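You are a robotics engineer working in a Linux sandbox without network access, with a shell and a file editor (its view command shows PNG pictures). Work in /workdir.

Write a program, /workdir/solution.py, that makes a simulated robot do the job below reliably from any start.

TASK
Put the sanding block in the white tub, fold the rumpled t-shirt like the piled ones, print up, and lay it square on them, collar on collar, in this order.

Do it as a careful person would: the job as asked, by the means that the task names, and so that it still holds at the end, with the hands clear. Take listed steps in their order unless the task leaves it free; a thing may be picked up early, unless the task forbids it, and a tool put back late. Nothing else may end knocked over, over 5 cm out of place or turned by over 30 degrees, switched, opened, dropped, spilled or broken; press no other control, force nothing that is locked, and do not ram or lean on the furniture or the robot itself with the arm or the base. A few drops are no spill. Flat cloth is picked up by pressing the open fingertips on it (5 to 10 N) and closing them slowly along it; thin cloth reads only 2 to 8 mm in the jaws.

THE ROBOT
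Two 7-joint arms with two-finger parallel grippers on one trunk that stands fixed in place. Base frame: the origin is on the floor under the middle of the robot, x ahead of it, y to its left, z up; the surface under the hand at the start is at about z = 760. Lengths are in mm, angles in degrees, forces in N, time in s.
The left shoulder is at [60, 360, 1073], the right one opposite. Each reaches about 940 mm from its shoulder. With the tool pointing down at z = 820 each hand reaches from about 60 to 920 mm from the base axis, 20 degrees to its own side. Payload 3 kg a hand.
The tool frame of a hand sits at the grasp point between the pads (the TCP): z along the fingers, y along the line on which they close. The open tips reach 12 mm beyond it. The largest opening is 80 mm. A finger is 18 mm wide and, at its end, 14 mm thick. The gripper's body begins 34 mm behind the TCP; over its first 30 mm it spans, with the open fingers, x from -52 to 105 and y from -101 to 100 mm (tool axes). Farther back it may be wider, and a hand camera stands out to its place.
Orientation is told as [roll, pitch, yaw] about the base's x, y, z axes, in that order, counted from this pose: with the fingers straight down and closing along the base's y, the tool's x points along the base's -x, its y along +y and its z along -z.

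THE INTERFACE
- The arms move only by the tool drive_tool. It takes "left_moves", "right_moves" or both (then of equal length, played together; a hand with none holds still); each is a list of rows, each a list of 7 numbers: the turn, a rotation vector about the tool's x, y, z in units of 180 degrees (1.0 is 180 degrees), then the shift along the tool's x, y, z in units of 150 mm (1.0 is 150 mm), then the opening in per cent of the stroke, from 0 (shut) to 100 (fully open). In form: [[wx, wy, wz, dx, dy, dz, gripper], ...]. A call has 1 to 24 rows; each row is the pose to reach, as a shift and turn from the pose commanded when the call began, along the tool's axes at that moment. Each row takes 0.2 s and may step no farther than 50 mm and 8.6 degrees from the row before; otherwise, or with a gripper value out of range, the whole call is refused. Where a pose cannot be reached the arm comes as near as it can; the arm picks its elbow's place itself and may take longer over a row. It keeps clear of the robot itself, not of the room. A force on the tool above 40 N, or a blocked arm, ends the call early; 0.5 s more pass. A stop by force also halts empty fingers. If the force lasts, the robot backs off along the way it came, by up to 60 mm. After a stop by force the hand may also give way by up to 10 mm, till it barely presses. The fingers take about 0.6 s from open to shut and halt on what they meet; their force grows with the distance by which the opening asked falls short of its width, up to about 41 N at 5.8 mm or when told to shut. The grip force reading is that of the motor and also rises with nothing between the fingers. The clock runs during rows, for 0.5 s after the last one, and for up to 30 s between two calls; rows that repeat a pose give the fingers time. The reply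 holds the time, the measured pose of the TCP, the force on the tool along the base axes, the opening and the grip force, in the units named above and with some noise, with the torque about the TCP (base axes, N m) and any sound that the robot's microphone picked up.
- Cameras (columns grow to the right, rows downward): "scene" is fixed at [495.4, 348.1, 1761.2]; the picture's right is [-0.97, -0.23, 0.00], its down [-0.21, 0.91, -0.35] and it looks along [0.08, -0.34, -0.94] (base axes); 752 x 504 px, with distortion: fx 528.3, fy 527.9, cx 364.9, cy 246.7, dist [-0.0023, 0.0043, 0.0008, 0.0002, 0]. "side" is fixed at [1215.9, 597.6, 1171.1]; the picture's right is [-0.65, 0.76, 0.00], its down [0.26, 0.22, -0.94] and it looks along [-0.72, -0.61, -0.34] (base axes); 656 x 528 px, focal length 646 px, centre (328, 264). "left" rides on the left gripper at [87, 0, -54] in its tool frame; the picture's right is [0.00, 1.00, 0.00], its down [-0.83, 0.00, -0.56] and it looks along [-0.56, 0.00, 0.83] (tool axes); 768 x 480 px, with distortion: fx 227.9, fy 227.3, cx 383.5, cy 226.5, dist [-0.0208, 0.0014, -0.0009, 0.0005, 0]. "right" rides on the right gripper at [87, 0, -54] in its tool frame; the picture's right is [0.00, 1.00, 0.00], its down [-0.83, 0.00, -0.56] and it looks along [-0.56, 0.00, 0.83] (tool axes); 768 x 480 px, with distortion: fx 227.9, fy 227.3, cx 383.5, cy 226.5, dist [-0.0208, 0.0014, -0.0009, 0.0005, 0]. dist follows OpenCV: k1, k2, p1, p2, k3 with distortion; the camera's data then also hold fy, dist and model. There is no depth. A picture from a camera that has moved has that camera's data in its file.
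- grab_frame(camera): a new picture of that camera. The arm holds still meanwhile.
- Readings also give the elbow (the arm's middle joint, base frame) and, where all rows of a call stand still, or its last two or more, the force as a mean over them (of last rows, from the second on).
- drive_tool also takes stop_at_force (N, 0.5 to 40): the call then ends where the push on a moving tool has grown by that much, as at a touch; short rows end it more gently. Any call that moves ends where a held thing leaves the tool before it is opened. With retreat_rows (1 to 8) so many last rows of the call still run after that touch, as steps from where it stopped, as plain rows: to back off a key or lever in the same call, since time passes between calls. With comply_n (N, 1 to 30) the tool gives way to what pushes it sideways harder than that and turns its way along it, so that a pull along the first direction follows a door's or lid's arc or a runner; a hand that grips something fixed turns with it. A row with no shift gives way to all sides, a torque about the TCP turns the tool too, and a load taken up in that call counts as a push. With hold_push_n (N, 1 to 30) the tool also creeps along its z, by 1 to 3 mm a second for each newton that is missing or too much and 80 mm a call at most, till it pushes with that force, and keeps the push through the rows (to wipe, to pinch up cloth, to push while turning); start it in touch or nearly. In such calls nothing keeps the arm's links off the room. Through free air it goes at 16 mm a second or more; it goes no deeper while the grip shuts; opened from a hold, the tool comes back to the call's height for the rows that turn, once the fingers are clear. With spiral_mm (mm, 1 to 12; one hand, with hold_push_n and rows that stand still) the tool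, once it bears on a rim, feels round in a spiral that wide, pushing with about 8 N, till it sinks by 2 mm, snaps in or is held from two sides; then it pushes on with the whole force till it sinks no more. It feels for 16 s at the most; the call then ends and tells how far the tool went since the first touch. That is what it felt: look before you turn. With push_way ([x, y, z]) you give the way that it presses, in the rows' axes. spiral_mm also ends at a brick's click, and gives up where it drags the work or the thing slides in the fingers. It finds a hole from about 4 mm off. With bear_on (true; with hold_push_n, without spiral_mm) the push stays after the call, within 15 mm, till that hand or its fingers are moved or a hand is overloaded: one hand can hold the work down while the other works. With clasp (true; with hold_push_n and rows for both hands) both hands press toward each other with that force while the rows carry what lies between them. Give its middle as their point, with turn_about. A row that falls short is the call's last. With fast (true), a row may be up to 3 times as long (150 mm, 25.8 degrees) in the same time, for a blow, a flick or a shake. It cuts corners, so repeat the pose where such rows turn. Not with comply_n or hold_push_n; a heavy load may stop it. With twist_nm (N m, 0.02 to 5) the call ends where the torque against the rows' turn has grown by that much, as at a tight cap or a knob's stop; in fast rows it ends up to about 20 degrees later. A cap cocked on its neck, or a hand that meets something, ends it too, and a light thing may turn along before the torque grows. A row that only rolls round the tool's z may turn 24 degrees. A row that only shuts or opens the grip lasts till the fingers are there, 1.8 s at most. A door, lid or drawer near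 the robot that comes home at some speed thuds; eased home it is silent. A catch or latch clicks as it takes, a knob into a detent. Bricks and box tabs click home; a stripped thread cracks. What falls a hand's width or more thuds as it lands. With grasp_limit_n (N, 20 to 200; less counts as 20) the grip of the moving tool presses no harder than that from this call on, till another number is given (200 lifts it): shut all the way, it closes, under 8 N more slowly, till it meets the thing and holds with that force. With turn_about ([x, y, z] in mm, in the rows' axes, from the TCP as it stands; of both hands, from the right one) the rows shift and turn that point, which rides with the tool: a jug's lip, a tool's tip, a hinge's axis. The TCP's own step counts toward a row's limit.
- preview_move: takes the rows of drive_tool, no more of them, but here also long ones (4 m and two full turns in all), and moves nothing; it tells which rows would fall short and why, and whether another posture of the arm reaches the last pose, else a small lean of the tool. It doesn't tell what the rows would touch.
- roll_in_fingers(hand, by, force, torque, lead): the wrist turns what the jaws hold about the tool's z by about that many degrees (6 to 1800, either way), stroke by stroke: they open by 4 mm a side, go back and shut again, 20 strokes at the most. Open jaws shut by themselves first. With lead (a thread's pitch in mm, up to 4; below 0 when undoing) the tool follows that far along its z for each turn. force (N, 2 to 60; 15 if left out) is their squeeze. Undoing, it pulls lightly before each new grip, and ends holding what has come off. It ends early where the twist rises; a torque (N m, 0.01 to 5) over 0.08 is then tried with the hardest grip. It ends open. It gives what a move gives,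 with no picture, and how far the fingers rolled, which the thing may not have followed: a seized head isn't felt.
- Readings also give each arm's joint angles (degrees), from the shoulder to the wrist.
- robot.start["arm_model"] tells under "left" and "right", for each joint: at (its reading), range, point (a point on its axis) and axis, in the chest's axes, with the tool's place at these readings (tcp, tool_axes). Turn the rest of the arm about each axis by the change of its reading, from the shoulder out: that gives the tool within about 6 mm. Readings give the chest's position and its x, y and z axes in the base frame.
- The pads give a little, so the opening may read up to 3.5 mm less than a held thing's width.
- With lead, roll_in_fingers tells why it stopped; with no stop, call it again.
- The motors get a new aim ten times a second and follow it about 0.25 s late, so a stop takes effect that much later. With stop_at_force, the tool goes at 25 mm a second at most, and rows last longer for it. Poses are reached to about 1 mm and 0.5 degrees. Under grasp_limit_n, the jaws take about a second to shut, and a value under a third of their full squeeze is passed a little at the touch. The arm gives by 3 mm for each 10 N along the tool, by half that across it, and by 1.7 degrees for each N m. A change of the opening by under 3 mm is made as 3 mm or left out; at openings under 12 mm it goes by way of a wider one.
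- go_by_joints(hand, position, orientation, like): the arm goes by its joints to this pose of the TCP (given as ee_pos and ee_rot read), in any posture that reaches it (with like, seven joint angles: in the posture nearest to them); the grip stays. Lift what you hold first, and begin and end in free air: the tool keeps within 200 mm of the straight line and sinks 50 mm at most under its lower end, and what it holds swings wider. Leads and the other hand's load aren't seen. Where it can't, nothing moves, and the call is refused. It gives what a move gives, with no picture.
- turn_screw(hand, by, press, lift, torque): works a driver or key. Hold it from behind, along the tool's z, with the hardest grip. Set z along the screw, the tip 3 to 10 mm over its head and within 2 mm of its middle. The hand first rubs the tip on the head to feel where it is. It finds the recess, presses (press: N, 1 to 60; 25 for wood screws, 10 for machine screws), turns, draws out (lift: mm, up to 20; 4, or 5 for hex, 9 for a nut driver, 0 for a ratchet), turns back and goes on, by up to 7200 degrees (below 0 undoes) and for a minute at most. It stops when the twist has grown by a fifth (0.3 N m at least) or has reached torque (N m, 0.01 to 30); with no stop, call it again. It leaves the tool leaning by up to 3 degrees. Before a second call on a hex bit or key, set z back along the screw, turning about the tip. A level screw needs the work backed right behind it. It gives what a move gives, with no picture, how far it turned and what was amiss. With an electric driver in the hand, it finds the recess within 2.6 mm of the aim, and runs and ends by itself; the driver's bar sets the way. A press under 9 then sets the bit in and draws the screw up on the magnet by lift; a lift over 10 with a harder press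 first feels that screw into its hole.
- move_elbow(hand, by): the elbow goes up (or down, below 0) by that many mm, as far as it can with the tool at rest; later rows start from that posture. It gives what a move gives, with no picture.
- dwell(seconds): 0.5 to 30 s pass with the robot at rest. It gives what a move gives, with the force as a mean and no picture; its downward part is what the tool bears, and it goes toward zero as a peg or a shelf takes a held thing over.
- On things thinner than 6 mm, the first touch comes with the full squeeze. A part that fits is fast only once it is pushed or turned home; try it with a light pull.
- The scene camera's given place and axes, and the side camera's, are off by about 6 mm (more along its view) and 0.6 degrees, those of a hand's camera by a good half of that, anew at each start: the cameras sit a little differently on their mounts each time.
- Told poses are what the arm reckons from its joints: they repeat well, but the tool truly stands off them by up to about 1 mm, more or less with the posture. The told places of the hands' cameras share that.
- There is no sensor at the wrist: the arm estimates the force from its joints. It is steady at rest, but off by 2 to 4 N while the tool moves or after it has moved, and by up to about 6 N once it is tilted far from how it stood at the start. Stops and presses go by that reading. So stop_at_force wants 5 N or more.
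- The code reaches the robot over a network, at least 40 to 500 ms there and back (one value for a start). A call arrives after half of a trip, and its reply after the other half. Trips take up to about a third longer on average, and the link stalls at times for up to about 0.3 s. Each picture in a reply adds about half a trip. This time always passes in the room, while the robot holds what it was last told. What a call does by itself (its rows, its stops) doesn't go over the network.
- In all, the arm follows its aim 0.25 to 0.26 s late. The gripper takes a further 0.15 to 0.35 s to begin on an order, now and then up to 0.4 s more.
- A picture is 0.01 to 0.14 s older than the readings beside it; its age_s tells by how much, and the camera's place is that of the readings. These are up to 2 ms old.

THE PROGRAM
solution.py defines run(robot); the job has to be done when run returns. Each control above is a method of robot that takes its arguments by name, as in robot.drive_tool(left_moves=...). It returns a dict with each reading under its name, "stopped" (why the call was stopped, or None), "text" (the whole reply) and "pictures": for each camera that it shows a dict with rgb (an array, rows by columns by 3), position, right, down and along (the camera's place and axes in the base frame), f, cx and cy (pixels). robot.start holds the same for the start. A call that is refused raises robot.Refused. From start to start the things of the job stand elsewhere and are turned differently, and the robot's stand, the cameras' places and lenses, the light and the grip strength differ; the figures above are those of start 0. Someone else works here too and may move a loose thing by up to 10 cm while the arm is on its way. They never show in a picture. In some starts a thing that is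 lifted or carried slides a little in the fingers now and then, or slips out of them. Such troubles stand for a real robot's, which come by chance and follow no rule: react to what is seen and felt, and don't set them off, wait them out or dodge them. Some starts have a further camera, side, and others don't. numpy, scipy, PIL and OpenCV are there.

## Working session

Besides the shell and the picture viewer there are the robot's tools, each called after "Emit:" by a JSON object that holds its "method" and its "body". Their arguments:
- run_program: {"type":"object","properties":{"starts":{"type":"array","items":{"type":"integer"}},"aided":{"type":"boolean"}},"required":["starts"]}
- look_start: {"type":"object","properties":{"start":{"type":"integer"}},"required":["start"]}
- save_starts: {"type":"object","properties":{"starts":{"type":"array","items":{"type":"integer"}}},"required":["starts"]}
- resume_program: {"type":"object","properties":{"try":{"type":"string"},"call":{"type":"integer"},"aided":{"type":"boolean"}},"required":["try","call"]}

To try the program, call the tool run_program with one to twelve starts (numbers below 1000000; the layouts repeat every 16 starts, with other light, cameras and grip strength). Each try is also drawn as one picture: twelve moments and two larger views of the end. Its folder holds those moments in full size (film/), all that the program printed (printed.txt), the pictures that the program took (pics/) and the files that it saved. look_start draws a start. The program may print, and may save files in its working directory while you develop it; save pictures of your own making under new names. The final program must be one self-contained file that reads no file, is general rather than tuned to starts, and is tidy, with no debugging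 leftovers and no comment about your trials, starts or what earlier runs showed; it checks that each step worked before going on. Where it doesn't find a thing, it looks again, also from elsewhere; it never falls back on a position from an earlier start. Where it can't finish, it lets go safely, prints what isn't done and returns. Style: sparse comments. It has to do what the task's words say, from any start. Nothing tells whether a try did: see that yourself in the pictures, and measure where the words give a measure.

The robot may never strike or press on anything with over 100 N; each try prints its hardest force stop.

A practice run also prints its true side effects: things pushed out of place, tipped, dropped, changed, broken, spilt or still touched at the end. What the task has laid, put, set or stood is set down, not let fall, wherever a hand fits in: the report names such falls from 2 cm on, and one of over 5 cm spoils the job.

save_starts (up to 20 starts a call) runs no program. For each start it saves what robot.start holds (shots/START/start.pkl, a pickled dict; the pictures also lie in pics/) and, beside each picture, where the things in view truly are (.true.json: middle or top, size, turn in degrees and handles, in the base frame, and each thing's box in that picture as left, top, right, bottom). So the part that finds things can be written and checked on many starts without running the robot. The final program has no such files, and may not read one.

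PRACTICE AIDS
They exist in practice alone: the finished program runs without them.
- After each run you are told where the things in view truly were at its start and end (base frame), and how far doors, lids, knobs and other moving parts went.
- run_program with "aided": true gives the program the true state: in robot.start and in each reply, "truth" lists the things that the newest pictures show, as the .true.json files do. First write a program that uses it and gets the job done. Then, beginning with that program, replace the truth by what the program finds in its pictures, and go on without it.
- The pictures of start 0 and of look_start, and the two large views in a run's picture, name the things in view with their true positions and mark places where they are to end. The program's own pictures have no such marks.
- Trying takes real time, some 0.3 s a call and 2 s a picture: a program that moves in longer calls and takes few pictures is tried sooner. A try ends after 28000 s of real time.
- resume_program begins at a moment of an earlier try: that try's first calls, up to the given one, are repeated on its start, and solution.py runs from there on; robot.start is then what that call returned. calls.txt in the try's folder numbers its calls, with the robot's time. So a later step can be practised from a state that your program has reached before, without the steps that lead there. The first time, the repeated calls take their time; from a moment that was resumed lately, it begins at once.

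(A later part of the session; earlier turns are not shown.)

```bash
cd /workdir; cat src/b_vis.py
```

```text
# Seeing. Pictures are mapped onto horizontal planes, in a grid whose rows run along x.

CELL = 2.0
ORIGIN = np.array([100.0, -760.0])
GRID = ORIGIN + CELL * np.indices((500, 720)).transpose(1, 2, 0)


def to_mm(pixels):
    return ORIGIN + CELL * np.asarray(pixels, float).reshape(-1, 2)[:, ::-1]


def to_pixels(points):
    return ((np.asarray(points, float) - ORIGIN) / CELL)[..., ::-1]


def sample(layer, points):
    uv = to_pixels(np.reshape(points, (-1, 1, 2))).astype(np.float32)
    values = cv2.remap(layer.astype(np.float32), uv[..., 0], uv[..., 1], cv2.INTER_LINEAR)
    return values.reshape(np.shape(points)[:-1])


def filled(points):
    mask = np.zeros(GRID.shape[:2], np.uint8)
    hull = cv2.convexHull(np.round(to_pixels(points) * 16).astype(np.int32))
    return cv2.fillConvexPoly(mask, hull, 1, cv2.LINE_8, 4) > 0


def morph(mask, operation, diameter):
    n = 2 * int(diameter / CELL / 2) + 1
    return cv2.morphologyEx(mask.astype(np.uint8), operation, cv2.getStructuringElement(cv2.MORPH_ELLIPSE, (n, n))) > 0


def blobs(mask, least):
    """Outlines of the patches of at least that area, largest first."""
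    found = cv2.findContours(mask.astype(np.uint8), cv2.RETR_EXTERNAL, cv2.CHAIN_APPROX_NONE)[0]
    return sorted((o for o in map(to_mm, found) if area(o) >= least), key=area, reverse=True)


def area(outline):
    return cv2.contourArea(outline.astype(np.float32))


def inside(outline):
    mask = np.zeros(GRID.shape[:2], np.uint8)
    return cv2.fillPoly(mask, [np.round(to_pixels(outline)).astype(np.int32)], 1) > 0


def bounding(outline):
    """Centre, yaw of the long side, length and width of the smallest rectangle."""
    centre, (a, b), yaw = cv2.minAreaRect(outline.astype(np.float32))
    return np.array(centre), yaw + 90 * (b > a), max(a, b), min(a, b)


def corners_of(box):
    return np.array(list(itertools.product(*box)), float)


class View:
    """A picture of a hand camera, with its colours measured against the tablecloth."""

    def __init__(self, picture, hand, opening, tint=None):
        self.picture = picture
        self.eye = np.asarray(picture["position"], float)
        rgb = cv2.GaussianBlur(picture["rgb"].astype(np.float32), (0, 0), 0.6) + 6
        seen = np.ones(rgb.shape[:2], np.uint8)
        own = [((-55, 36), (-104, 104), (-45, -32))]
        for side in (1, -1):
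            own.append(((-13, 13), side * (opening / 2 + np.array([-3, 22])), (-15, 15)))
            own.append(((-16, 18), side * (opening / 2 + np.array([2, 42])), (-40, -12)))
        for box in own:
            uv = self.project(hand[:3] + corners_of(box) @ axes(hand).T, bent=False)
            cv2.fillConvexPoly(seen, cv2.convexHull(uv.astype(np.int32)), 0)
        red, yellow = np.log(rgb[..., 0] / rgb[..., 1]), np.log(rgb[..., 1] / rgb[..., 2])
        self.image = np.dstack([red, yellow, rgb[..., :2].max(-1), seen])
        self.planes = {}
        red, yellow, light, seen = self.plane(TABLE)
        pale = seen & (np.abs(yellow) < 0.3) & (np.abs(red) < 0.3) & (GRID[..., 1] > -450) & (GRID[..., 0] < 750)
        pale &= (light > 0.6 * np.percentile(light[pale], 95)) & (light < 252)
        self.tint = tint or (np.median(red[pale]), np.median(yellow[pale]))
        self.image = (self.image - [*self.tint, 0, 0]) / [1, 1, np.median(light[pale]), 1]
        self.planes = {}

    def project(self, points, bent=True):
        c = self.picture
        d = points - self.eye
        depth = np.maximum(d @ c["along"], 1.0)
        x, y = d @ c["right"] / depth, d @ c["down"] / depth
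        if bent:
            k1, k2, p1, p2, k3 = c.get("dist", np.zeros(5))
            r2 = np.minimum(x * x + y * y, 5.0)
            k = 1 + r2 * (k1 + r2 * (k2 + r2 * k3))
            x, y = x * k + 2 * p1 * x * y + p2 * (r2 + 2 * x * x), y * k + p1 * (r2 + 2 * y * y) + 2 * p2 * x * y
        return np.stack([c["cx"] + c["f"] * x, c["cy"] + c.get("fy", c["f"]) * y], -1)

    def plane(self, z):
        """Redness, yellowness, brightness and visibility of the plane at height z."""
        if z not in self.planes:
            uv = self.project(np.dstack([GRID, np.full(GRID.shape[:2], z)])).clip(-1e4, 1e4).astype(np.float32)
            top = cv2.remap(self.image.astype(np.float32), uv[..., 0], uv[..., 1], cv2.INTER_LINEAR)
            self.planes[z] = top[..., 0], top[..., 1], top[..., 2], top[..., 3] > 0.99
        return self.planes[z]

    def cloth(self, z):
        red, yellow, light, seen = self.plane(z)
        plain = seen & (yellow > 0.4) & (yellow > 1.5 * red) & (light > 0.2)
        printed = (yellow > 0.25) | (red > 0.25)
        return plain | printed & morph(plain, cv2.MORPH_CLOSE, 50)

    def berries(self, z):
        red, yellow, light, seen = self.plane(z)
        return seen & (red > 0.36) & (red > 0.75 * yellow) & (light > 0.4)

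    def shadow(self, outline, z_low, z_high, z):
        """Where an upright prism appears on the plane at height z."""
        return np.vstack([self.eye[:2] + (outline - self.eye[:2]) * (self.eye[2] - z) / (self.eye[2] - h)
                          for h in (z_low, z_high)])

    def fit_box(self, mask, known, size, centre, yaw, taper=0.0):
        """Fits a box that stands on the table to a mask at the height of its top."""
        top = TABLE + size[2]
        gain = np.where(mask, 1, -1) * known

        def covered(q):
            foot = rectangle(q[:2], q[2], size[0] - taper, size[1] - taper)
            return filled(np.vstack([rectangle(q[:2], q[2], *size[:2]), self.shadow(foot, TABLE, TABLE, top)]))

        best = np.array([*centre, yaw])
        score = gain[covered(best)].sum()
        for step in (16, 8, 4, 2, 1):
            better = True
            while better:
                better = False
                for move in np.vstack([np.eye(3), -np.eye(3)]) * [1, 1, 100 / size[0]] * step:
                    new = gain[covered(best + move)].sum()
                    if new > score:
                        best, score, better = best + move, new, True
        model = covered(best) & known
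        match = (model & mask).sum() / max((model | mask & known).sum(), 1)
        return best[:2], best[2], match * min(1.0, known[covered(best)].mean() / 0.6)


def find_table(view):
    """The table's near edge, its right end and the front of what stands at its back."""
    _, _, light, seen = view.plane(TABLE)
    light = np.ma.array(light, mask=~seen)
    x, y = GRID[:, 0, 0], GRID[0, :, 1]

    def rise(profile, places):
        jump = (profile[8:] - profile[:-8]).filled(0)
        k = np.convolve(jump, np.hanning(7), "same").argmax()
        return places[k + 4] if jump[k] > 0.12 else None

    near = rise(np.ma.median(light[x < 560][:, np.abs(y) < 350], axis=1), x)
    if near is None:
        return None
    right = rise(np.ma.median(light[(x > near + 20) & (x < near + 280)][:, y < -350], axis=0), y)
    if right is None:
        return None
    dark = morph(light.filled(1) < 0.42, cv2.MORPH_OPEN, 6) & (GRID[..., 0] > near + 350)
    dark = dark[:, (y > right + 100) & (y < right + 600)]
    if dark.any(0).sum() < 20:
        return None
    return near, right, np.percentile(x[dark.argmax(0)][dark.any(0)], 25)


def find_tub(view, region):
    """Centre and yaw of the tub, which is whiter than the tablecloth."""
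    red, yellow, light, seen = view.plane(TABLE + TUB[2])
    known = seen & (red < 0.3) & (yellow < 0.4)
    fits = []
    for level in (0.075, 0.055, 0.1):
        white = known & region & (cv2.GaussianBlur(red, (0, 0), 2) > level) & (yellow < 0.2) & (light > 0.35)
        white = morph(morph(morph(white, cv2.MORPH_OPEN, 14), cv2.MORPH_CLOSE, 14), cv2.MORPH_OPEN, 50)
        for outline in blobs(white, 25000)[:4]:
            centre, yaw, length, _ = bounding(outline)
            if length < 480:
                fits += [view.fit_box(inside(outline), known, TUB, centre, yaw + turn, 30) for turn in (0, 90)]
        if any(f[2] > 0.92 for f in fits):
            break
    best = max(fits, key=lambda f: f[2], default=None)
    if best: log("tubfit %.2f" % best[2], end=" ")  #DEV
    return best[:2] if best and best[2] > 0.82 else None


def find_pile(view, region):
    """Centre of the pile and the direction of its collars."""
    z = TABLE + PILE[2]
    fits = []
    for outline in blobs(morph(view.cloth(z) & region, cv2.MORPH_OPEN, 14), 25000):
        berries = view.berries(z) & inside(outline)
        centre, yaw, length, width = bounding(outline)
        if berries.sum() * CELL ** 2 > 300 and area(outline) > 0.8 * length * width:
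            fit = max((view.fit_box(inside(outline), view.plane(z)[3], PILE, centre, yaw + turn, 16) for turn in (0, 90)),
                      key=lambda f: f[2])
            away = (fit[0] - GRID[berries].mean(0)) @ way(fit[1])
            fits.append((fit[0], wrap(fit[1] + 180 * (away < 0)), fit[2]))
    best = max(fits, key=lambda f: f[2], default=None)
    return best[:2] if best and best[2] > 0.85 else None


def find_block(view, region):
    """Centre, yaw and size of the block as it lies, flat or on its side."""
    fits = []
    for size in (BLOCK, (BLOCK[0], BLOCK[2], BLOCK[1])):
        red, yellow, light, seen = view.plane(TABLE + size[2])
        red, yellow = cv2.GaussianBlur(red, (0, 0), 1), cv2.GaussianBlur(yellow, (0, 0), 1)
        cork = seen & (red > 0.15) & (yellow > 0.13) & (yellow < 1.7 * red) & (light > 0.15)
        for outline in blobs(morph(cork, cv2.MORPH_OPEN, 12), 1500):
            centre, yaw, length, _ = bounding(outline)
            if length < 150 and region[inside(outline)].mean() > 0.5 and np.median(red[inside(outline)]) > 0.23:
                fit = max((view.fit_box(inside(outline), seen, size, centre, yaw + turn) for turn in (0, 90)),
                          key=lambda f: f[2])
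                fits.append((fit[0], fit[1], size, fit[2] - 0.08 * (size != BLOCK)))
    best = max(fits, key=lambda f: f[3], default=None)
    return best[:3] if best and best[3] > 0.68 else None


def find_shirt(view, region, z):
    """Outline of the shirt, or None unless all of it is in view."""
    found = blobs(morph(view.cloth(z) & region, cv2.MORPH_OPEN, 4), 12000)
    if not found or sample(~view.plane(z)[3], found[0]).mean() > 0.01:
        return None
    return found[0]


def tips_of(outline, far):
    """The two points farthest apart, left one first; with far, the one farthest ahead and its opposite."""
    hull = cv2.convexHull(outline.astype(np.float32))[:, 0].astype(float)
    spans = np.linalg.norm(hull[:, None] - hull, axis=2)
    i = hull[:, 0].argmax() if far else spans.max(1).argmax()
    return sorted((hull[i], hull[spans[i].argmax()]), key=lambda p: -p[1])


def middle_of(outline):
    depth = cv2.distanceTransform(inside(outline).astype(np.uint8), cv2.DIST_L2, 3)
    return GRID[np.unravel_index(depth.argmax(), depth.shape)]


def grip_point(outline, tip, depth):
    """A point that far inside the cloth from a tip, and the direction in which the tip points."""
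    near = GRID[inside(outline) & (np.linalg.norm(GRID - tip, axis=2) < 2 * depth + 6)]
    out = unit(tip - near.mean(0))
    return tip - depth * out, out


def fit_line(points):
    vx, vy, x, y = cv2.fitLine(points.astype(np.float32), cv2.DIST_HUBER, 0, 0.01, 0.01)[:, 0].astype(float)
    return np.array([x, y]), np.array([vx, vy])


def crossing(a, b):
    (p, u), (q, v) = a, b
    return p + u * ((q - p) @ across(v)) / (u @ across(v))


def even(outline, spacing=3.0):
    """The outline at even steps, counter-clockwise."""
    ring = np.vstack([outline, outline[:1]])
    if cv2.contourArea(outline.astype(np.float32), True) < 0:
        ring = ring[::-1]
    run = np.r_[0, np.cumsum(np.linalg.norm(np.diff(ring, axis=0), axis=1))]
    at = np.arange(0, run[-1], spacing)
    return np.stack([np.interp(at, run, ring[:, k]) for k in (0, 1)], 1)


def find_hem(view, outline):
    """The corners of the hem: the ends of a straight, stitched edge with square ends."""
    ring = even(outline)
    n = len(ring)
    light = np.log(view.plane(TABLE + 5)[2] + 0.05)
    before, after = ring - np.roll(ring, 10, 0), np.roll(ring, -10, 0) - ring
    bend = wrap(np.degrees(np.arctan2(after[:, 1], after[:, 0]) - np.arctan2(before[:, 1], before[:, 0])))
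    peaks = [i for i in range(n) if bend[i] > 30 and bend[i] >= bend[np.arange(i - 6, i + 7) % n].max()]
    best = None
    for i, j in itertools.permutations(peaks, 2):
        a, b = ring[i], ring[j]
        count = (j - i) % n
        if not 225 < gap(a, b) < 335 or count * 3 > 1.3 * gap(a, b):
            continue
        edge = ring[(i + np.arange(count)) % n]
        inward = across(unit(b - a))
        bow = np.abs((edge - a) @ inward).max()
        slant = [abs(wrap(angle_of(ring[k % n] - c) - angle_of(inward))) for k, c in ((i - 28, a), (j + 28, b))]
        profile = np.array([np.median(sample(light, edge[6:-6] + inward * d)) for d in range(5, 28, 2)])
        stitch = np.median(profile) - profile[1:7].min()
        cost = bow / 12 + sum(slant) / 35 + abs(gap(a, b) - 303) / 35 - min(stitch, 0.1) / 0.05
        if best is None or cost < best[0]:
            best = cost, a, b
    if best: log("hemcost %.1f" % best[0], end=" ")  #DEV
    return best[1:] if best and best[0] < 3.0 else None


def hem_frame(hem):
    return Frame((hem[0] + hem[1]) / 2, angle_of(hem[1] - hem[0]) - 90)


def find_neck(outline, frame):
    """The point midway between the tips of the collar."""
    u, v = frame.of(outline)
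    middle = np.median(v[u > u.max() - 30])
    tips = []
    for side in (1, -1):
        half = (side * (v - middle) > 12) & (side * (v - middle) < 85)
        if not half.any():
            return frame.at(u.max(), middle)
        tips.append(outline[half & (u > u[half].max() - 2.5)].mean(0))
    return np.mean(tips, 0)


def edge_of(outline, frame, side, first, last):
    """How far out the cloth reaches on one side, at steps of 20 along the frame."""
    u, v = frame.of(outline)
    return np.array([(side * v[np.abs(u - at) < 10]).max(initial=-1000) for at in np.arange(first, last + 1, 20)])


def bulge_of(edge):
    """How far an edge stands out from the straight line that fits it."""
    steps = np.arange(len(edge))
    return (edge - np.polyval(np.polyfit(steps, edge, 1), steps)).max()


def lies_flat(outline, hem):
    """The frame through the middles of hem and neck, if the shirt lies spread out."""
    frame = hem_frame(hem)
    neck = find_neck(outline, frame)
    square, frame = frame.heading, Frame(frame.origin, angle_of(frame.origin - neck))
    body = np.array([edge_of(outline, frame, side, 30, 210) for side in (1, -1)])
    shoulders = np.array([edge_of(outline, frame, side, 290, 350) for side in (1, -1)])
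    log("flat? len %.0f skew %.0f body %.0f..%.0f sh %.0f" % (gap(neck, frame.origin), wrap(square - frame.heading), body.min(), body.max(), shoulders.min()), end=" ")  #DEV
    if gap(*hem) > 283 and 408 < gap(neck, frame.origin) < 455 and abs(wrap(square - frame.heading)) < 5:
        if 136 < body.min() and body.max() < 176 and shoulders.min() > 135:
            return frame
    return None


def sleeve_of(outline, frame, side, slant):
    """How far along and how far out a sleeve reaches; the slant favours its upper end."""
    u, v = frame.of(outline)
    score = np.where(u > 200, side * v + slant * u, 0)
    return np.array([u, side * v])[:, score > score.max() - 3].mean(1)


def sleeve_tip(outline, frame, side):
    u, v = sleeve_of(outline, frame, side, 0.3)
    return frame.at(u, side * v)


def find_shift(view, xy, floor, outline):
    """How far the cloth around a place lies from its outline, or None if it is not there."""
    cloth, seen = view.cloth(floor + 5), view.plane(floor + 5)[3]
    near = seen & (np.linalg.norm(GRID - xy, axis=2) < (14 if outline is None else 45))
    if outline is None or not near.any():
        return None if near.any() and cloth[near].mean() < 0.12 else np.zeros(2)
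    expected, (rows, columns) = inside(outline), np.nonzero(near)
    wrong, *shift = min(((cloth[near] != expected[rows - a, columns - b]).mean() + 0.006 * np.hypot(a, b), a, b)
                        for a, b in itertools.product(range(-7, 8), repeat=2))
    log("w%.2f" % wrong, end=" ")  #DEV
    return 0.65 * CELL * np.array(shift) if wrong < 0.2 else None


def toward_cloth(view, xy, floor):
    near = view.cloth(floor + 5) & (np.linalg.norm(GRID - xy, axis=2) < 45)
    return unit(GRID[near].mean(0) - xy) if near.any() else np.zeros(2)


def print_shift(before, after, pile):
    """How far along and across, and how much turned, the print on top lies from the pile's own."""
    def print_of(view, height, turn, border):
        frame = Frame(pile[0], pile[1] + turn)
        u, v = np.meshgrid(np.arange(-50 - border, 71 + border, CELL), np.arange(-76 - border, 77 + border, CELL), indexing="ij")
        return cv2.GaussianBlur(sample(view.berries(TABLE + height), frame.at(u[..., None], v[..., None])), (0, 0), 3)

    pattern = print_of(before, PILE[2], 0, 0)
    fits = [(cv2.minMaxLoc(cv2.matchTemplate(print_of(after, PILE[2] + 24, turn, 40), pattern, cv2.TM_CCOEFF_NORMED)), turn)
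            for turn in range(-18, 19, 3)]
    (_, match, _, (column, row)), turn = max(fits, key=lambda f: f[0][1])
    log("match %.2f" % match, end=" ")  #DEV
    return (CELL * row - 40, CELL * column - 40, turn) if match > 0.55 else None
```

```bash
cd /workdir; cat src/c_plan.py; sed -n 1,260p src/d_job.py
```

```text
# Planning. The robot keeps clear only of its own arms, so every path is checked here.

GRIPPER = (((-33, 33), (-102, 102), (-130, -34)),  # body
           ((-53, 108), (-30, 30), (-100, -42)),  # camera and plug
           ((-55, 55), (-55, 55), (-300, -130)))  # wrist

TWISTS = {"left": (-192, 104), "right": (-170, 104)}  # near its wrist's limit the right elbow would swing to the wall

Wish = namedtuple("Wish", "xy closing slack opening lean floor", defaults=(LEVEL, TABLE))


def skin(box, spacing=22):
    ticks = [np.linspace(lo, hi, 2 + int((hi - lo) / spacing)) for lo, hi in box]
    points = np.array(list(itertools.product(*ticks)))
    return points[(points[:, :, None] == np.array(box)).any((1, 2))]


SKIN = np.vstack([skin(box) for box in GRIPPER])


def distance_to_box(points, box):
    low, high = np.array(box, float).T
    out = np.maximum(low - points, points - high)
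    return (np.linalg.norm(np.maximum(out, 0), axis=1) + np.minimum(out.max(1), 0)).min()


def between_hands(a, b):
    if gap(a[:2], b[:2]) > 330:
        return 100.0
    points = (a[:3] + SKIN @ axes(a).T - b[:3]) @ axes(b)
    return min(distance_to_box(points, box) for box in GRIPPER)


def stretch(h, s):
    """How far the arm's wrist is from its shoulder."""
    z = axes(s)[:, 2]
    wrist = s[:3] - 207 * z - SHOULDER[h]
    return gap(wrist, 88 * unit(wrist - (wrist @ z) * z))


def crowded(h, s):
    """Whether the wrist is too near the other arm's shoulder."""
    return gap(s[:3] - 200 * axes(s)[:, 2], SHOULDER[h] * [1, -1, 1]) < 243


def twist(h, s):
    """How far the hand is turned outward from the line of its arm."""
    return SIDE[h] * (s[3] - angle_of(s[:3] - 207 * axes(s)[:, 2] - SHOULDER[h]))


def reaching(h, s, level=False):
    """The nearest state in reach, or None; with level the yaw stays and both tips stay at one height."""
    out = unit(s[:2] - SHOULDER[h][:2]) if stretch(h, s) > 450 else way(180)
    if crowded(h, s):
        out = out + way(180)
    if level:
        out = way(s[3]) * np.sign(way(s[3]) @ out)
    for degrees in range(0, 50 if level else 62, 2):
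        leant = s.copy()
        leant[4:6] += leaning(out, degrees)
        if 245 < stretch(h, leant) < 709 and not crowded(h, leant):
            excess = twist(h, leant) - np.clip(twist(h, leant), *TWISTS[h])
            leant[3] -= SIDE[h] * excess
            return None if level and excess else leant
    return None


def eased(start, legs, step):
    """The legs as short steps, each brought into reach; None if that cannot be done."""
    rows = [{h: reaching(h, s) for h, s in row.items()} for row in cut(start, legs, step, repeat=False)]
    return None if any(s is None for row in rows for s in row.values()) else rows


def aloft(at):
    """Legs that take the hands up over everything on the table, and apart if they are close."""
    farther = max(HANDS, key=lambda h: at[h][0]) if abs(at["left"][0] - at["right"][0]) > 150 else None
    high = {h: changed(s, z=max(s[2], CRUISE + 80 * (h == farther))) for h, s in at.items()}
    if between_hands(*high.values()) < min(20, between_hands(*at.values())):
        high = {h: changed(s, up=max(high[k][2] - at[k][2] for k in HANDS)) for h, s in at.items()}
    spread = unit(at["left"][:2] - at["right"][:2]) * max(0, 70 - between_hands(*high.values())) * 0.6
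    return [high, {h: changed(s, xy=s[:2] + SIDE[h] * spread) for h, s in high.items()}]


def yaws(h, wanted, slack=0, step=15):
    """Yaws that the wrist may take, with how far each is from closing the wanted way."""
    turns = [wrap(wanted, 180) + half + d for half in (-360, -180, 0, 180, 360) for d in range(-slack, slack + 1, step)]
    return [(yaw, abs(wrap(yaw - wanted, 180))) for yaw in turns if -250 < SIDE[h] * yaw < 130]


class Room:
    """Where the table, the tub and the pile are."""

    def __init__(self, table, tub, pile, linkage):
        self.near, self.right, self.back = table
        self.wall = self.right - 26
        self.tub, self.pile, self.linkage = tub, pile, linkage

    def solids(self, hollow):
        x, y = TUB[0] / 2, TUB[1] / 2
        high = (0, TABLE + TUB[2])
        walls = [((-x, x), (-y, -y + 6), high), ((-x, x), (y - 6, y), high), ((-x, -x + 6), (-y, y), high), ((x - 6, x), (-y, y), high)]
        yield from ((*self.tub, box) for box in (walls if hollow else [((-x - 6, x + 6), (-y - 6, y + 6), high)]))
        yield *self.pile, ((-110, 115), (-98, 98), (0, TABLE + PILE[2]))
        yield np.zeros(2), 0, ((self.back - 12, 2000), (-2000, self.right + 510), (0, TABLE + 255))  # drying box
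        yield np.zeros(2), 0, ((self.back - 48, 2000), (self.right + 140, self.right + 275), (0, TABLE + 200))  # its handle
        yield np.zeros(2), 0, ((-1000, 2000), (-2000, self.wall), (0, 3000))

    def clearance(self, s, hollow=False):
        points = s[:3] + SKIN @ axes(s).T
        least = points[:, 2].min() - TABLE
        for centre, yaw, box in self.solids(hollow):
            flat = (points[:, :2] - centre) @ np.array([way(yaw), across(way(yaw))]).T
            least = min(least, distance_to_box(np.column_stack([flat, points[:, 2]]), box))
        return least

    def risk(self, h, path, hollow=False):
        """Zero for a path of one hand with room to spare, infinite for one that cannot be taken."""
        rows = eased({h: path[0]}, [{h: s} for s in path], 45)
        if rows is None:
            return np.inf
        least = 20.0
        for row in [{h: path[0]}, *rows]:
            least = min(least, self.clearance(row[h], hollow))
            if least < 4:
                return np.inf
        return 3 * (20 - least)

    def margin(self, start, legs):
        """How far the arms can stay from each other and from the wall along the legs."""
        rows = eased(start, legs, 45)
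        if rows is None:
            return -np.inf
        rows = [start] + [{**start, **row} for row in rows]
        hands = min(between_hands(row["left"], row["right"]) for row in rows) - 6
        if hands < 0:
            return hands
        left, right = (self.linkage[h].course([row[h] for row in rows], self.wall)[1] for h in HANDS)
        apart = np.linalg.norm(left[:, :, None] - right[:, None], axis=3) - RADII - RADII[:, None]
        return min(hands, apart.min() + 20, (right[..., 1] - RADII).min() - self.wall - 4)

    def pinches(self, h, wish, onward):
        """Safe (cost, path) pairs for one hand, each starting with a pinch."""
        options = []
        for yaw, off in yaws(h, wish.closing - 90, wish.slack):
            for extra in (0, 12, -12):
                s = state(wish.xy, wish.floor + 12, yaw, wish.opening, leaning(way(yaw), extra) + wish.lean)
                if (s := reaching(h, s, level=True)) is not None:
                    options.append((off / 3 + abs(yaw) / 30 + np.linalg.norm(s[4:6]), s))
        found = []
        for cost, s in sorted(options, key=lambda o: o[0]):
            path = [s] + onward(h, s)
            if (risk := self.risk(h, path)) < np.inf:
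                found.append((cost + risk + self.risk(h, path[:1]), path))
            if len(found) == 12:
                break
        return found

    def plans(self, wishes, onward):
        """Legs that begin with the pinches wished for, best first."""
        choices = itertools.product(*(self.pinches(h, wish, onward) for h, wish in wishes.items()))
        queue = sorted((sum(c[0] for c in choice), k, len(wishes) == 1, [dict(zip(wishes, leg)) for leg in zip(*(c[1] for c in choice))])
                       for k, choice in enumerate(choices))
        while queue:
            cost, k, checked, legs = heapq.heappop(queue)
            if checked:
                yield legs
            elif (margin := self.margin(legs[0], legs)) > 3:
                heapq.heappush(queue, (cost + 2 * max(0, 20 - margin), k, True, legs))

    def top(self):
        """The part of the table on which the shirt can lie, with a margin over the edge."""
        x, y = GRID[..., 0], GRID[..., 1]
        return (x > self.near - 90) & (x < self.back + 20) & (y > self.right - 20) & (y < self.pile[0][1] + 200)


PARKING = {"left": ((380, 360, 1130), (300, 640, 1130)), "right": ((380, -360, 1130), (560, -390, 1130), (420, -370, 1350))}

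Flap = namedtuple("Flap", "wish end height lean sway", defaults=(LEVEL, LEVEL))


def side_flaps(outline, frame, side, hem_line, sleeve_line, slant=0.0):
    """What still lies out on one side: the corner of the hem, then the sleeve."""
    edge = edge_of(outline, frame, side, 25, 405)
    corner, crease = edge[0], edge[[9, 10, 18]].max()
    u, v = sleeve_of(outline, frame, side, slant)
    flaps = []
    if corner > hem_line + 25:
        flaps.append(Flap(Wish(frame.at(25, side * (corner - 12)), frame.heading + 90, 15, 26),
                          frame.at(25, side * (2 * hem_line - corner + 12)), 22))
    if v > sleeve_line + 45:
        flaps.append(Flap(Wish(frame.at(u - 8, side * (v - 12)), frame.heading + 90, 90, 28),
                          frame.at(u - 8, side * (2 * sleeve_line - v + 12)), 32, sway=leaning(side * frame.v, 18)))
    elif v > crease + 16 and not flaps:
        flaps.append(Flap(Wish(frame.at(u, side * max(crease + 20, v - 8)), frame.heading, 15, 36),
                          frame.at(u, side * (2 * crease - v - 20)), 38))
    return flaps


def first_possible(moves):
    """Makes the first of the (function, arguments...) moves that there is room for; returns its function."""
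    for move, *arguments in moves:
        with suppress(Blocked):
            move(*arguments)
            return move
    raise Trouble("no way of taking hold of the shirt is in reach")


class Job:
    def __init__(self, robot):
        self.arms = Arms(robot)
        self.room = None
        self.picked = {}
        self.stacked = False

    def note(self, *words):  #DEV
        a = self.arms  #DEV
        show = lambda w: np.round(w).astype(int).tolist() if isinstance(w, (float, np.ndarray)) else [show(x) for x in w] if isinstance(w, (tuple, list)) else w  #DEV
        log("[%.0f]" % a.last["time"], *[show(w) for w in words])  #DEV

    def status(self, tag):  #DEV
        a = self.arms  #DEV
        self.note(tag, *["%s%s w%.1f" % (h[0], str(np.round(a.at[h][:6]).astype(int).tolist()).replace(" ", ""), a.width(h)) for h in HANDS if a.at[h][6] < 79])  #DEV

    # Moving about

    def follow(self, *legs, step=45.0):
        rows = eased(self.arms.at, legs, step)
        if rows is None:
            raise Trouble("a path leads out of reach")
        if self.room and rows and "right" in rows[0]:
            tight = self.from_wall(rows) < 16
            if tight.any():
                self.arms.move(*rows[:tight.argmax()])
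                rows = rows[tight.argmax():]
                self.settle(rows)
                log("{wall %.0f}" % self.from_wall(rows).min(), end=" ")  #DEV
                if self.from_wall(rows).min() < min(-6, self.from_wall([self.arms.at])[0] - 3):
                    raise Trouble("the right arm would touch the wall")
        self.arms.move(*rows)

    def from_wall(self, rows):
        """How far the right arm will be from the wall at each row."""
        right = self.arms.linkage["right"]
        track = right.track(self.arms.joints("right"), [row["right"] for row in [self.arms.at, *rows]])
        return np.array([(right.balls(q)[:, 1] - RADII).min() for q in track[1:]]) - self.room.wall

    def settle(self, legs):
        """Sets the elbows so that the arms get through these legs upright and clear of the wall."""
        arms = self.arms
        rows = [dict(arms.at)] + [{**arms.at, **row} for row in eased(arms.at, legs, 45) or []]
        for h in HANDS:
            posture, _ = arms.linkage[h].course([row[h] for row in rows], self.room.wall, arms.joints(h))
            if posture is not None:
                log("{%s %.0f>%.0f}" % (h[0], np.degrees(arms.joints(h)[2]), np.degrees(posture[2])), end=" ")  #DEV
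                arms.swivel(h, posture)

    def travel(self, goals, onward=(), least=0):
        """Takes empty hands to their goals, ready for the onward legs; a hand without a goal stands back."""
        arms, room = self.arms, self.room
        leave, options = aloft(arms.at), []
        apart = {h: state((460, 260 * SIDE[h]), TABLE + 280, 0, 80) for h in HANDS}
        for ends in itertools.product(*([goals[h]] if h in goals else [state(p, p[2], 0, 80) for p in PARKING[h]] for h in HANDS)):
            end = dict(zip(HANDS, ends))
            over, high = aloft(end)[::-1]
            there = room.margin(over, [high, end, *onward, aloft({**end, **[end, *onward][-1]})[0]])
            for middle in ([over], [apart, over]) if there > 0 else ():
                margin = min(there, room.margin(leave[-1], middle))
                options.append((margin - 2 * len(options), margin, middle, [high, end]))
                if margin >= min(there, 20):
                    break
            if options and options[-1][1] >= 20:
                break
        _, margin, middle, descent = max(options, key=lambda o: o[0], default=(0, -1, None, None))
        if margin < 20: log("{m%.0f}" % margin, end=" ")  #DEV
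        if margin < least:
            raise Blocked("the arms have no room for that move")
        try:
            self.follow(*leave)
            self.settle(middle)
            self.follow(*middle)
            self.settle([*descent, *onward])
            self.follow(*descent)
        except Trouble as trouble:
            log("BLOCKED", trouble)  #DEV
            raise Blocked(trouble) from None

    def approach(self, plans, up=70):
        """Hovers over the start of the first plan that the arms have room for, and returns its legs."""
        early, late = itertools.tee(plans)
        for least, tried in ((10, itertools.islice(early, 4)), (0, itertools.islice(late, 8))):
            for legs in tried:
                with suppress(Blocked):
                    self.travel({h: changed(s, up=up) for h, s in legs[0].items()}, legs, least)
                    return legs
        raise Blocked("the hands cannot get there")

    def overhead(self, xy, height=360, hands=HANDS):
        """A view of a place from above."""
        def pose(h):
            poses = [state((xy[0] + 40 - 7 * (20 - tilt), xy[1]), TABLE + height, 0, 80, leaning((-1, 0), tilt)) for tilt in (20, 12, 4, -4)]
            return next((s for s in poses if stretch(h, s) < 700), poses[-1])

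        (h,) = self.approach(([{h: pose(h)}] for h in hands[::1 if xy[1] > 60 else -1]), up=0)[0]
        return self.arms.look(h)

    def survey(self):
        table = tub = pile = None
        for x, y, height, tilt in ((480, 215, 520, 17), (600, 260, 400, 10), (430, 180, 580, 17), (520, 300, 330, 0)):
            self.follow({h: state((x, y * SIDE[h]), TABLE + height, 0, 80, leaning((-1, 0), tilt)) for h in HANDS})
            views = {h: self.arms.look(h) for h in HANDS}
            table = table or find_table(views["right"])
            if table:
                region = (GRID[..., 0] > table[0]) & (GRID[..., 0] < table[2] + 100) & (GRID[..., 1] > table[1] + 450)
                for view in views.values():
                    tub, pile = tub or find_tub(view, region), pile or find_pile(view, region)
                self.note("survey", table, tub, pile)  #DEV
                if tub and pile:
                    self.room = Room(table, tub, pile, self.arms.linkage)
                    return views["right"]
        raise Trouble("the table, the tub and the pile were not all found")

    def holds(self, h):
        return self.arms.at[h][6] == 0 and self.arms.width(h) > 1.45

    def let_go(self, brush=LEVEL, opening=22):
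        """Opens the shut hands and lifts them, first brushing the pinched edge flat."""
        at = {h: changed(s, opening=opening) for h, s in self.arms.at.items() if s[6] < opening}
        if at:
            self.arms.go(at)
            try:
                self.follow({h: changed(s, xy=s[:2] + brush, up=5) for h, s in at.items()},
                            {h: changed(s, xy=s[:2] + 1.5 * brush, up=50) for h, s in at.items()}, step=16)
            except Trouble:
                self.follow({h: changed(self.arms.at[h], up=50) for h in at})

    def free_hands(self):
        """After a mishap, puts back what the hands still hold and lifts them."""
        arms = self.arms
        arms.take(arms.robot.dwell(seconds=1.0))
        back = {h: changed(s, opening=0) for h, s in self.picked.items() if arms.at[h][6] == 0}
        rigid = any(arms.width(h) > 20 for h in back)
        if any(self.holds(h) for h in back):
            high = {h: max(arms.at[h][2], s[2] + min(200, gap(s[:2], arms.at[h][:2]))) for h, s in back.items()}
            with suppress(Trouble):
                self.follow({h: changed(arms.at[h], z=z) for h, z in high.items()},
                            {h: changed(s, z=high[h]) for h, s in back.items()},
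                            {h: changed(s, up=40) for h, s in back.items()}, step=25)
                arms.go({h: changed(s, up=0 if rigid else 22) for h, s in back.items()}, stop_at_force=7)
        self.let_go(opening=80 if rigid else 30)

    # The sanding block

    def block_path(self, h, block, spots):
        """Pick and place states that keep the block level, for the best of the (place, yaw, height) spots."""
        centre, yaw, size = block
        z = TABLE + size[2] - 11

        def cost(s):
            near = reaching(h, s, level=True)
            return np.inf if near is None or gap(near, s) > 0 else self.room.risk(h, [changed(s, up=100), s], hollow=True)

        options = []
        for tilt, (grip_yaw, _) in itertools.product(range(-18, 19, 6), yaws(h, yaw)):
            pick = state(centre, z, grip_yaw, min(80, size[1] + 25), leaning(way(grip_yaw), tilt))
            base = cost(pick) + abs(tilt)
            for rank, (xy, spot_yaw, rise) in enumerate(spots if base < np.inf else []):
                place = state(xy, z + rise, spot_yaw, 0, leaning(way(spot_yaw), tilt))
                options.append((base + cost(place) + rank + abs(grip_yaw - spot_yaw) / 30, pick, place))
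        best = min(options, key=lambda o: o[0], default=(np.inf,))
        return best[1:] if best[0] < np.inf else None

    def tub_spots(self):
        centre, yaw = self.room.tub
        yaw = wrap(yaw + 90, 180)
        return [(centre + way(yaw) * d, yaw, 4) for d in (24, 16, 8)]

    def relay_spots(self, view):
        """Free places where the right hand can leave the block for the left."""
        taken = morph(view.cloth(TABLE + 5), cv2.MORPH_DILATE, 150)
        room = self.room
        places = [np.array([x, y]) for x in np.arange(room.near + 100, room.back - 80, 40) for y in np.arange(-260, 60, 40)]
        places = [p for p in places if not sample(taken, p[None])[0] and room.clearance(state(p, TIP, -30, 80)) > 30]
        places.sort(key=lambda p: gap(p, SHOULDER["left"][:2]))
        return [(p, angle_of(p - SHOULDER["left"][:2]), 0) for p in places[:4]]

    def grip_block(self, h, block, spots):
        """Picks the block up; returns the state in which to set it down."""
        arms = self.arms
        for _ in range(4):
            path = self.block_path(h, block, spots)
            if path is None:
                raise Trouble("the block is out of reach")
            self.travel({h: changed(path[0], up=75)}, [{h: changed(s, z=CRUISE)} for s in path])
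            seen = find_block(arms.look(h), self.room.top())
            self.note("block", block[:2], "close", seen and seen[:2])  #DEV
            if seen is None:
                raise Trouble("the block is no longer where it was")
            moved, block = gap(seen[0], block[0]) > 12 or abs(wrap(seen[1] - block[1], 180)) > 12, seen
            if not moved:
                break
        path = self.block_path(h, block, spots)
        if moved or path is None:
            raise Trouble("the block does not stay in reach")
        pick, place = path
        if abs(pick[3] - arms.at[h][3]) > 30:
            self.travel({h: changed(pick, up=75)})
        arms.move({h: changed(pick, up=34)}, step=15)
        arms.move({h: pick}, stop_at_force=10)
        arms.go({h: changed(pick, opening=0)})
        self.picked = {h: pick}
        self.status("block gripped")  #DEV
        if abs(arms.width(h) - block[2][1] + 2) > 6:
            arms.go({h: changed(arms.at[h], opening=80)})
            raise Trouble("the fingers did not close on the block")
        self.follow({h: changed(pick, z=CRUISE + 10, opening=0)}, step=30)
        return place

    def over_tub(self, h, place):
        """Checks from above where the tub is; returns the state that sets the held block into it."""
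        room = self.room
        for back, height in ((50, 250), (110, 330)):
            self.follow({h: changed(place, xy=room.tub[0] - [back, 0], z=TABLE + height)}, step=35)
            tub = find_tub(self.arms.look(h), np.linalg.norm(GRID - room.tub[0], axis=2) < 330)
            self.note("tub close", tub)  #DEV
            if tub:
                room.tub = tub
                break
        tilt = -place[4:6] @ across(way(place[3]))
        options = [reaching(h, state(xy, place[2], yaw, 0, leaning(way(yaw), tilt))) for xy, yaw, _ in self.tub_spots()]
        return max((s for s in options if s is not None), key=lambda s: room.clearance(s, hollow=True), default=place)

    def set_block(self, h, place):
        """Lowers the held block till it touches, and lets go only if that is at the right height."""
```

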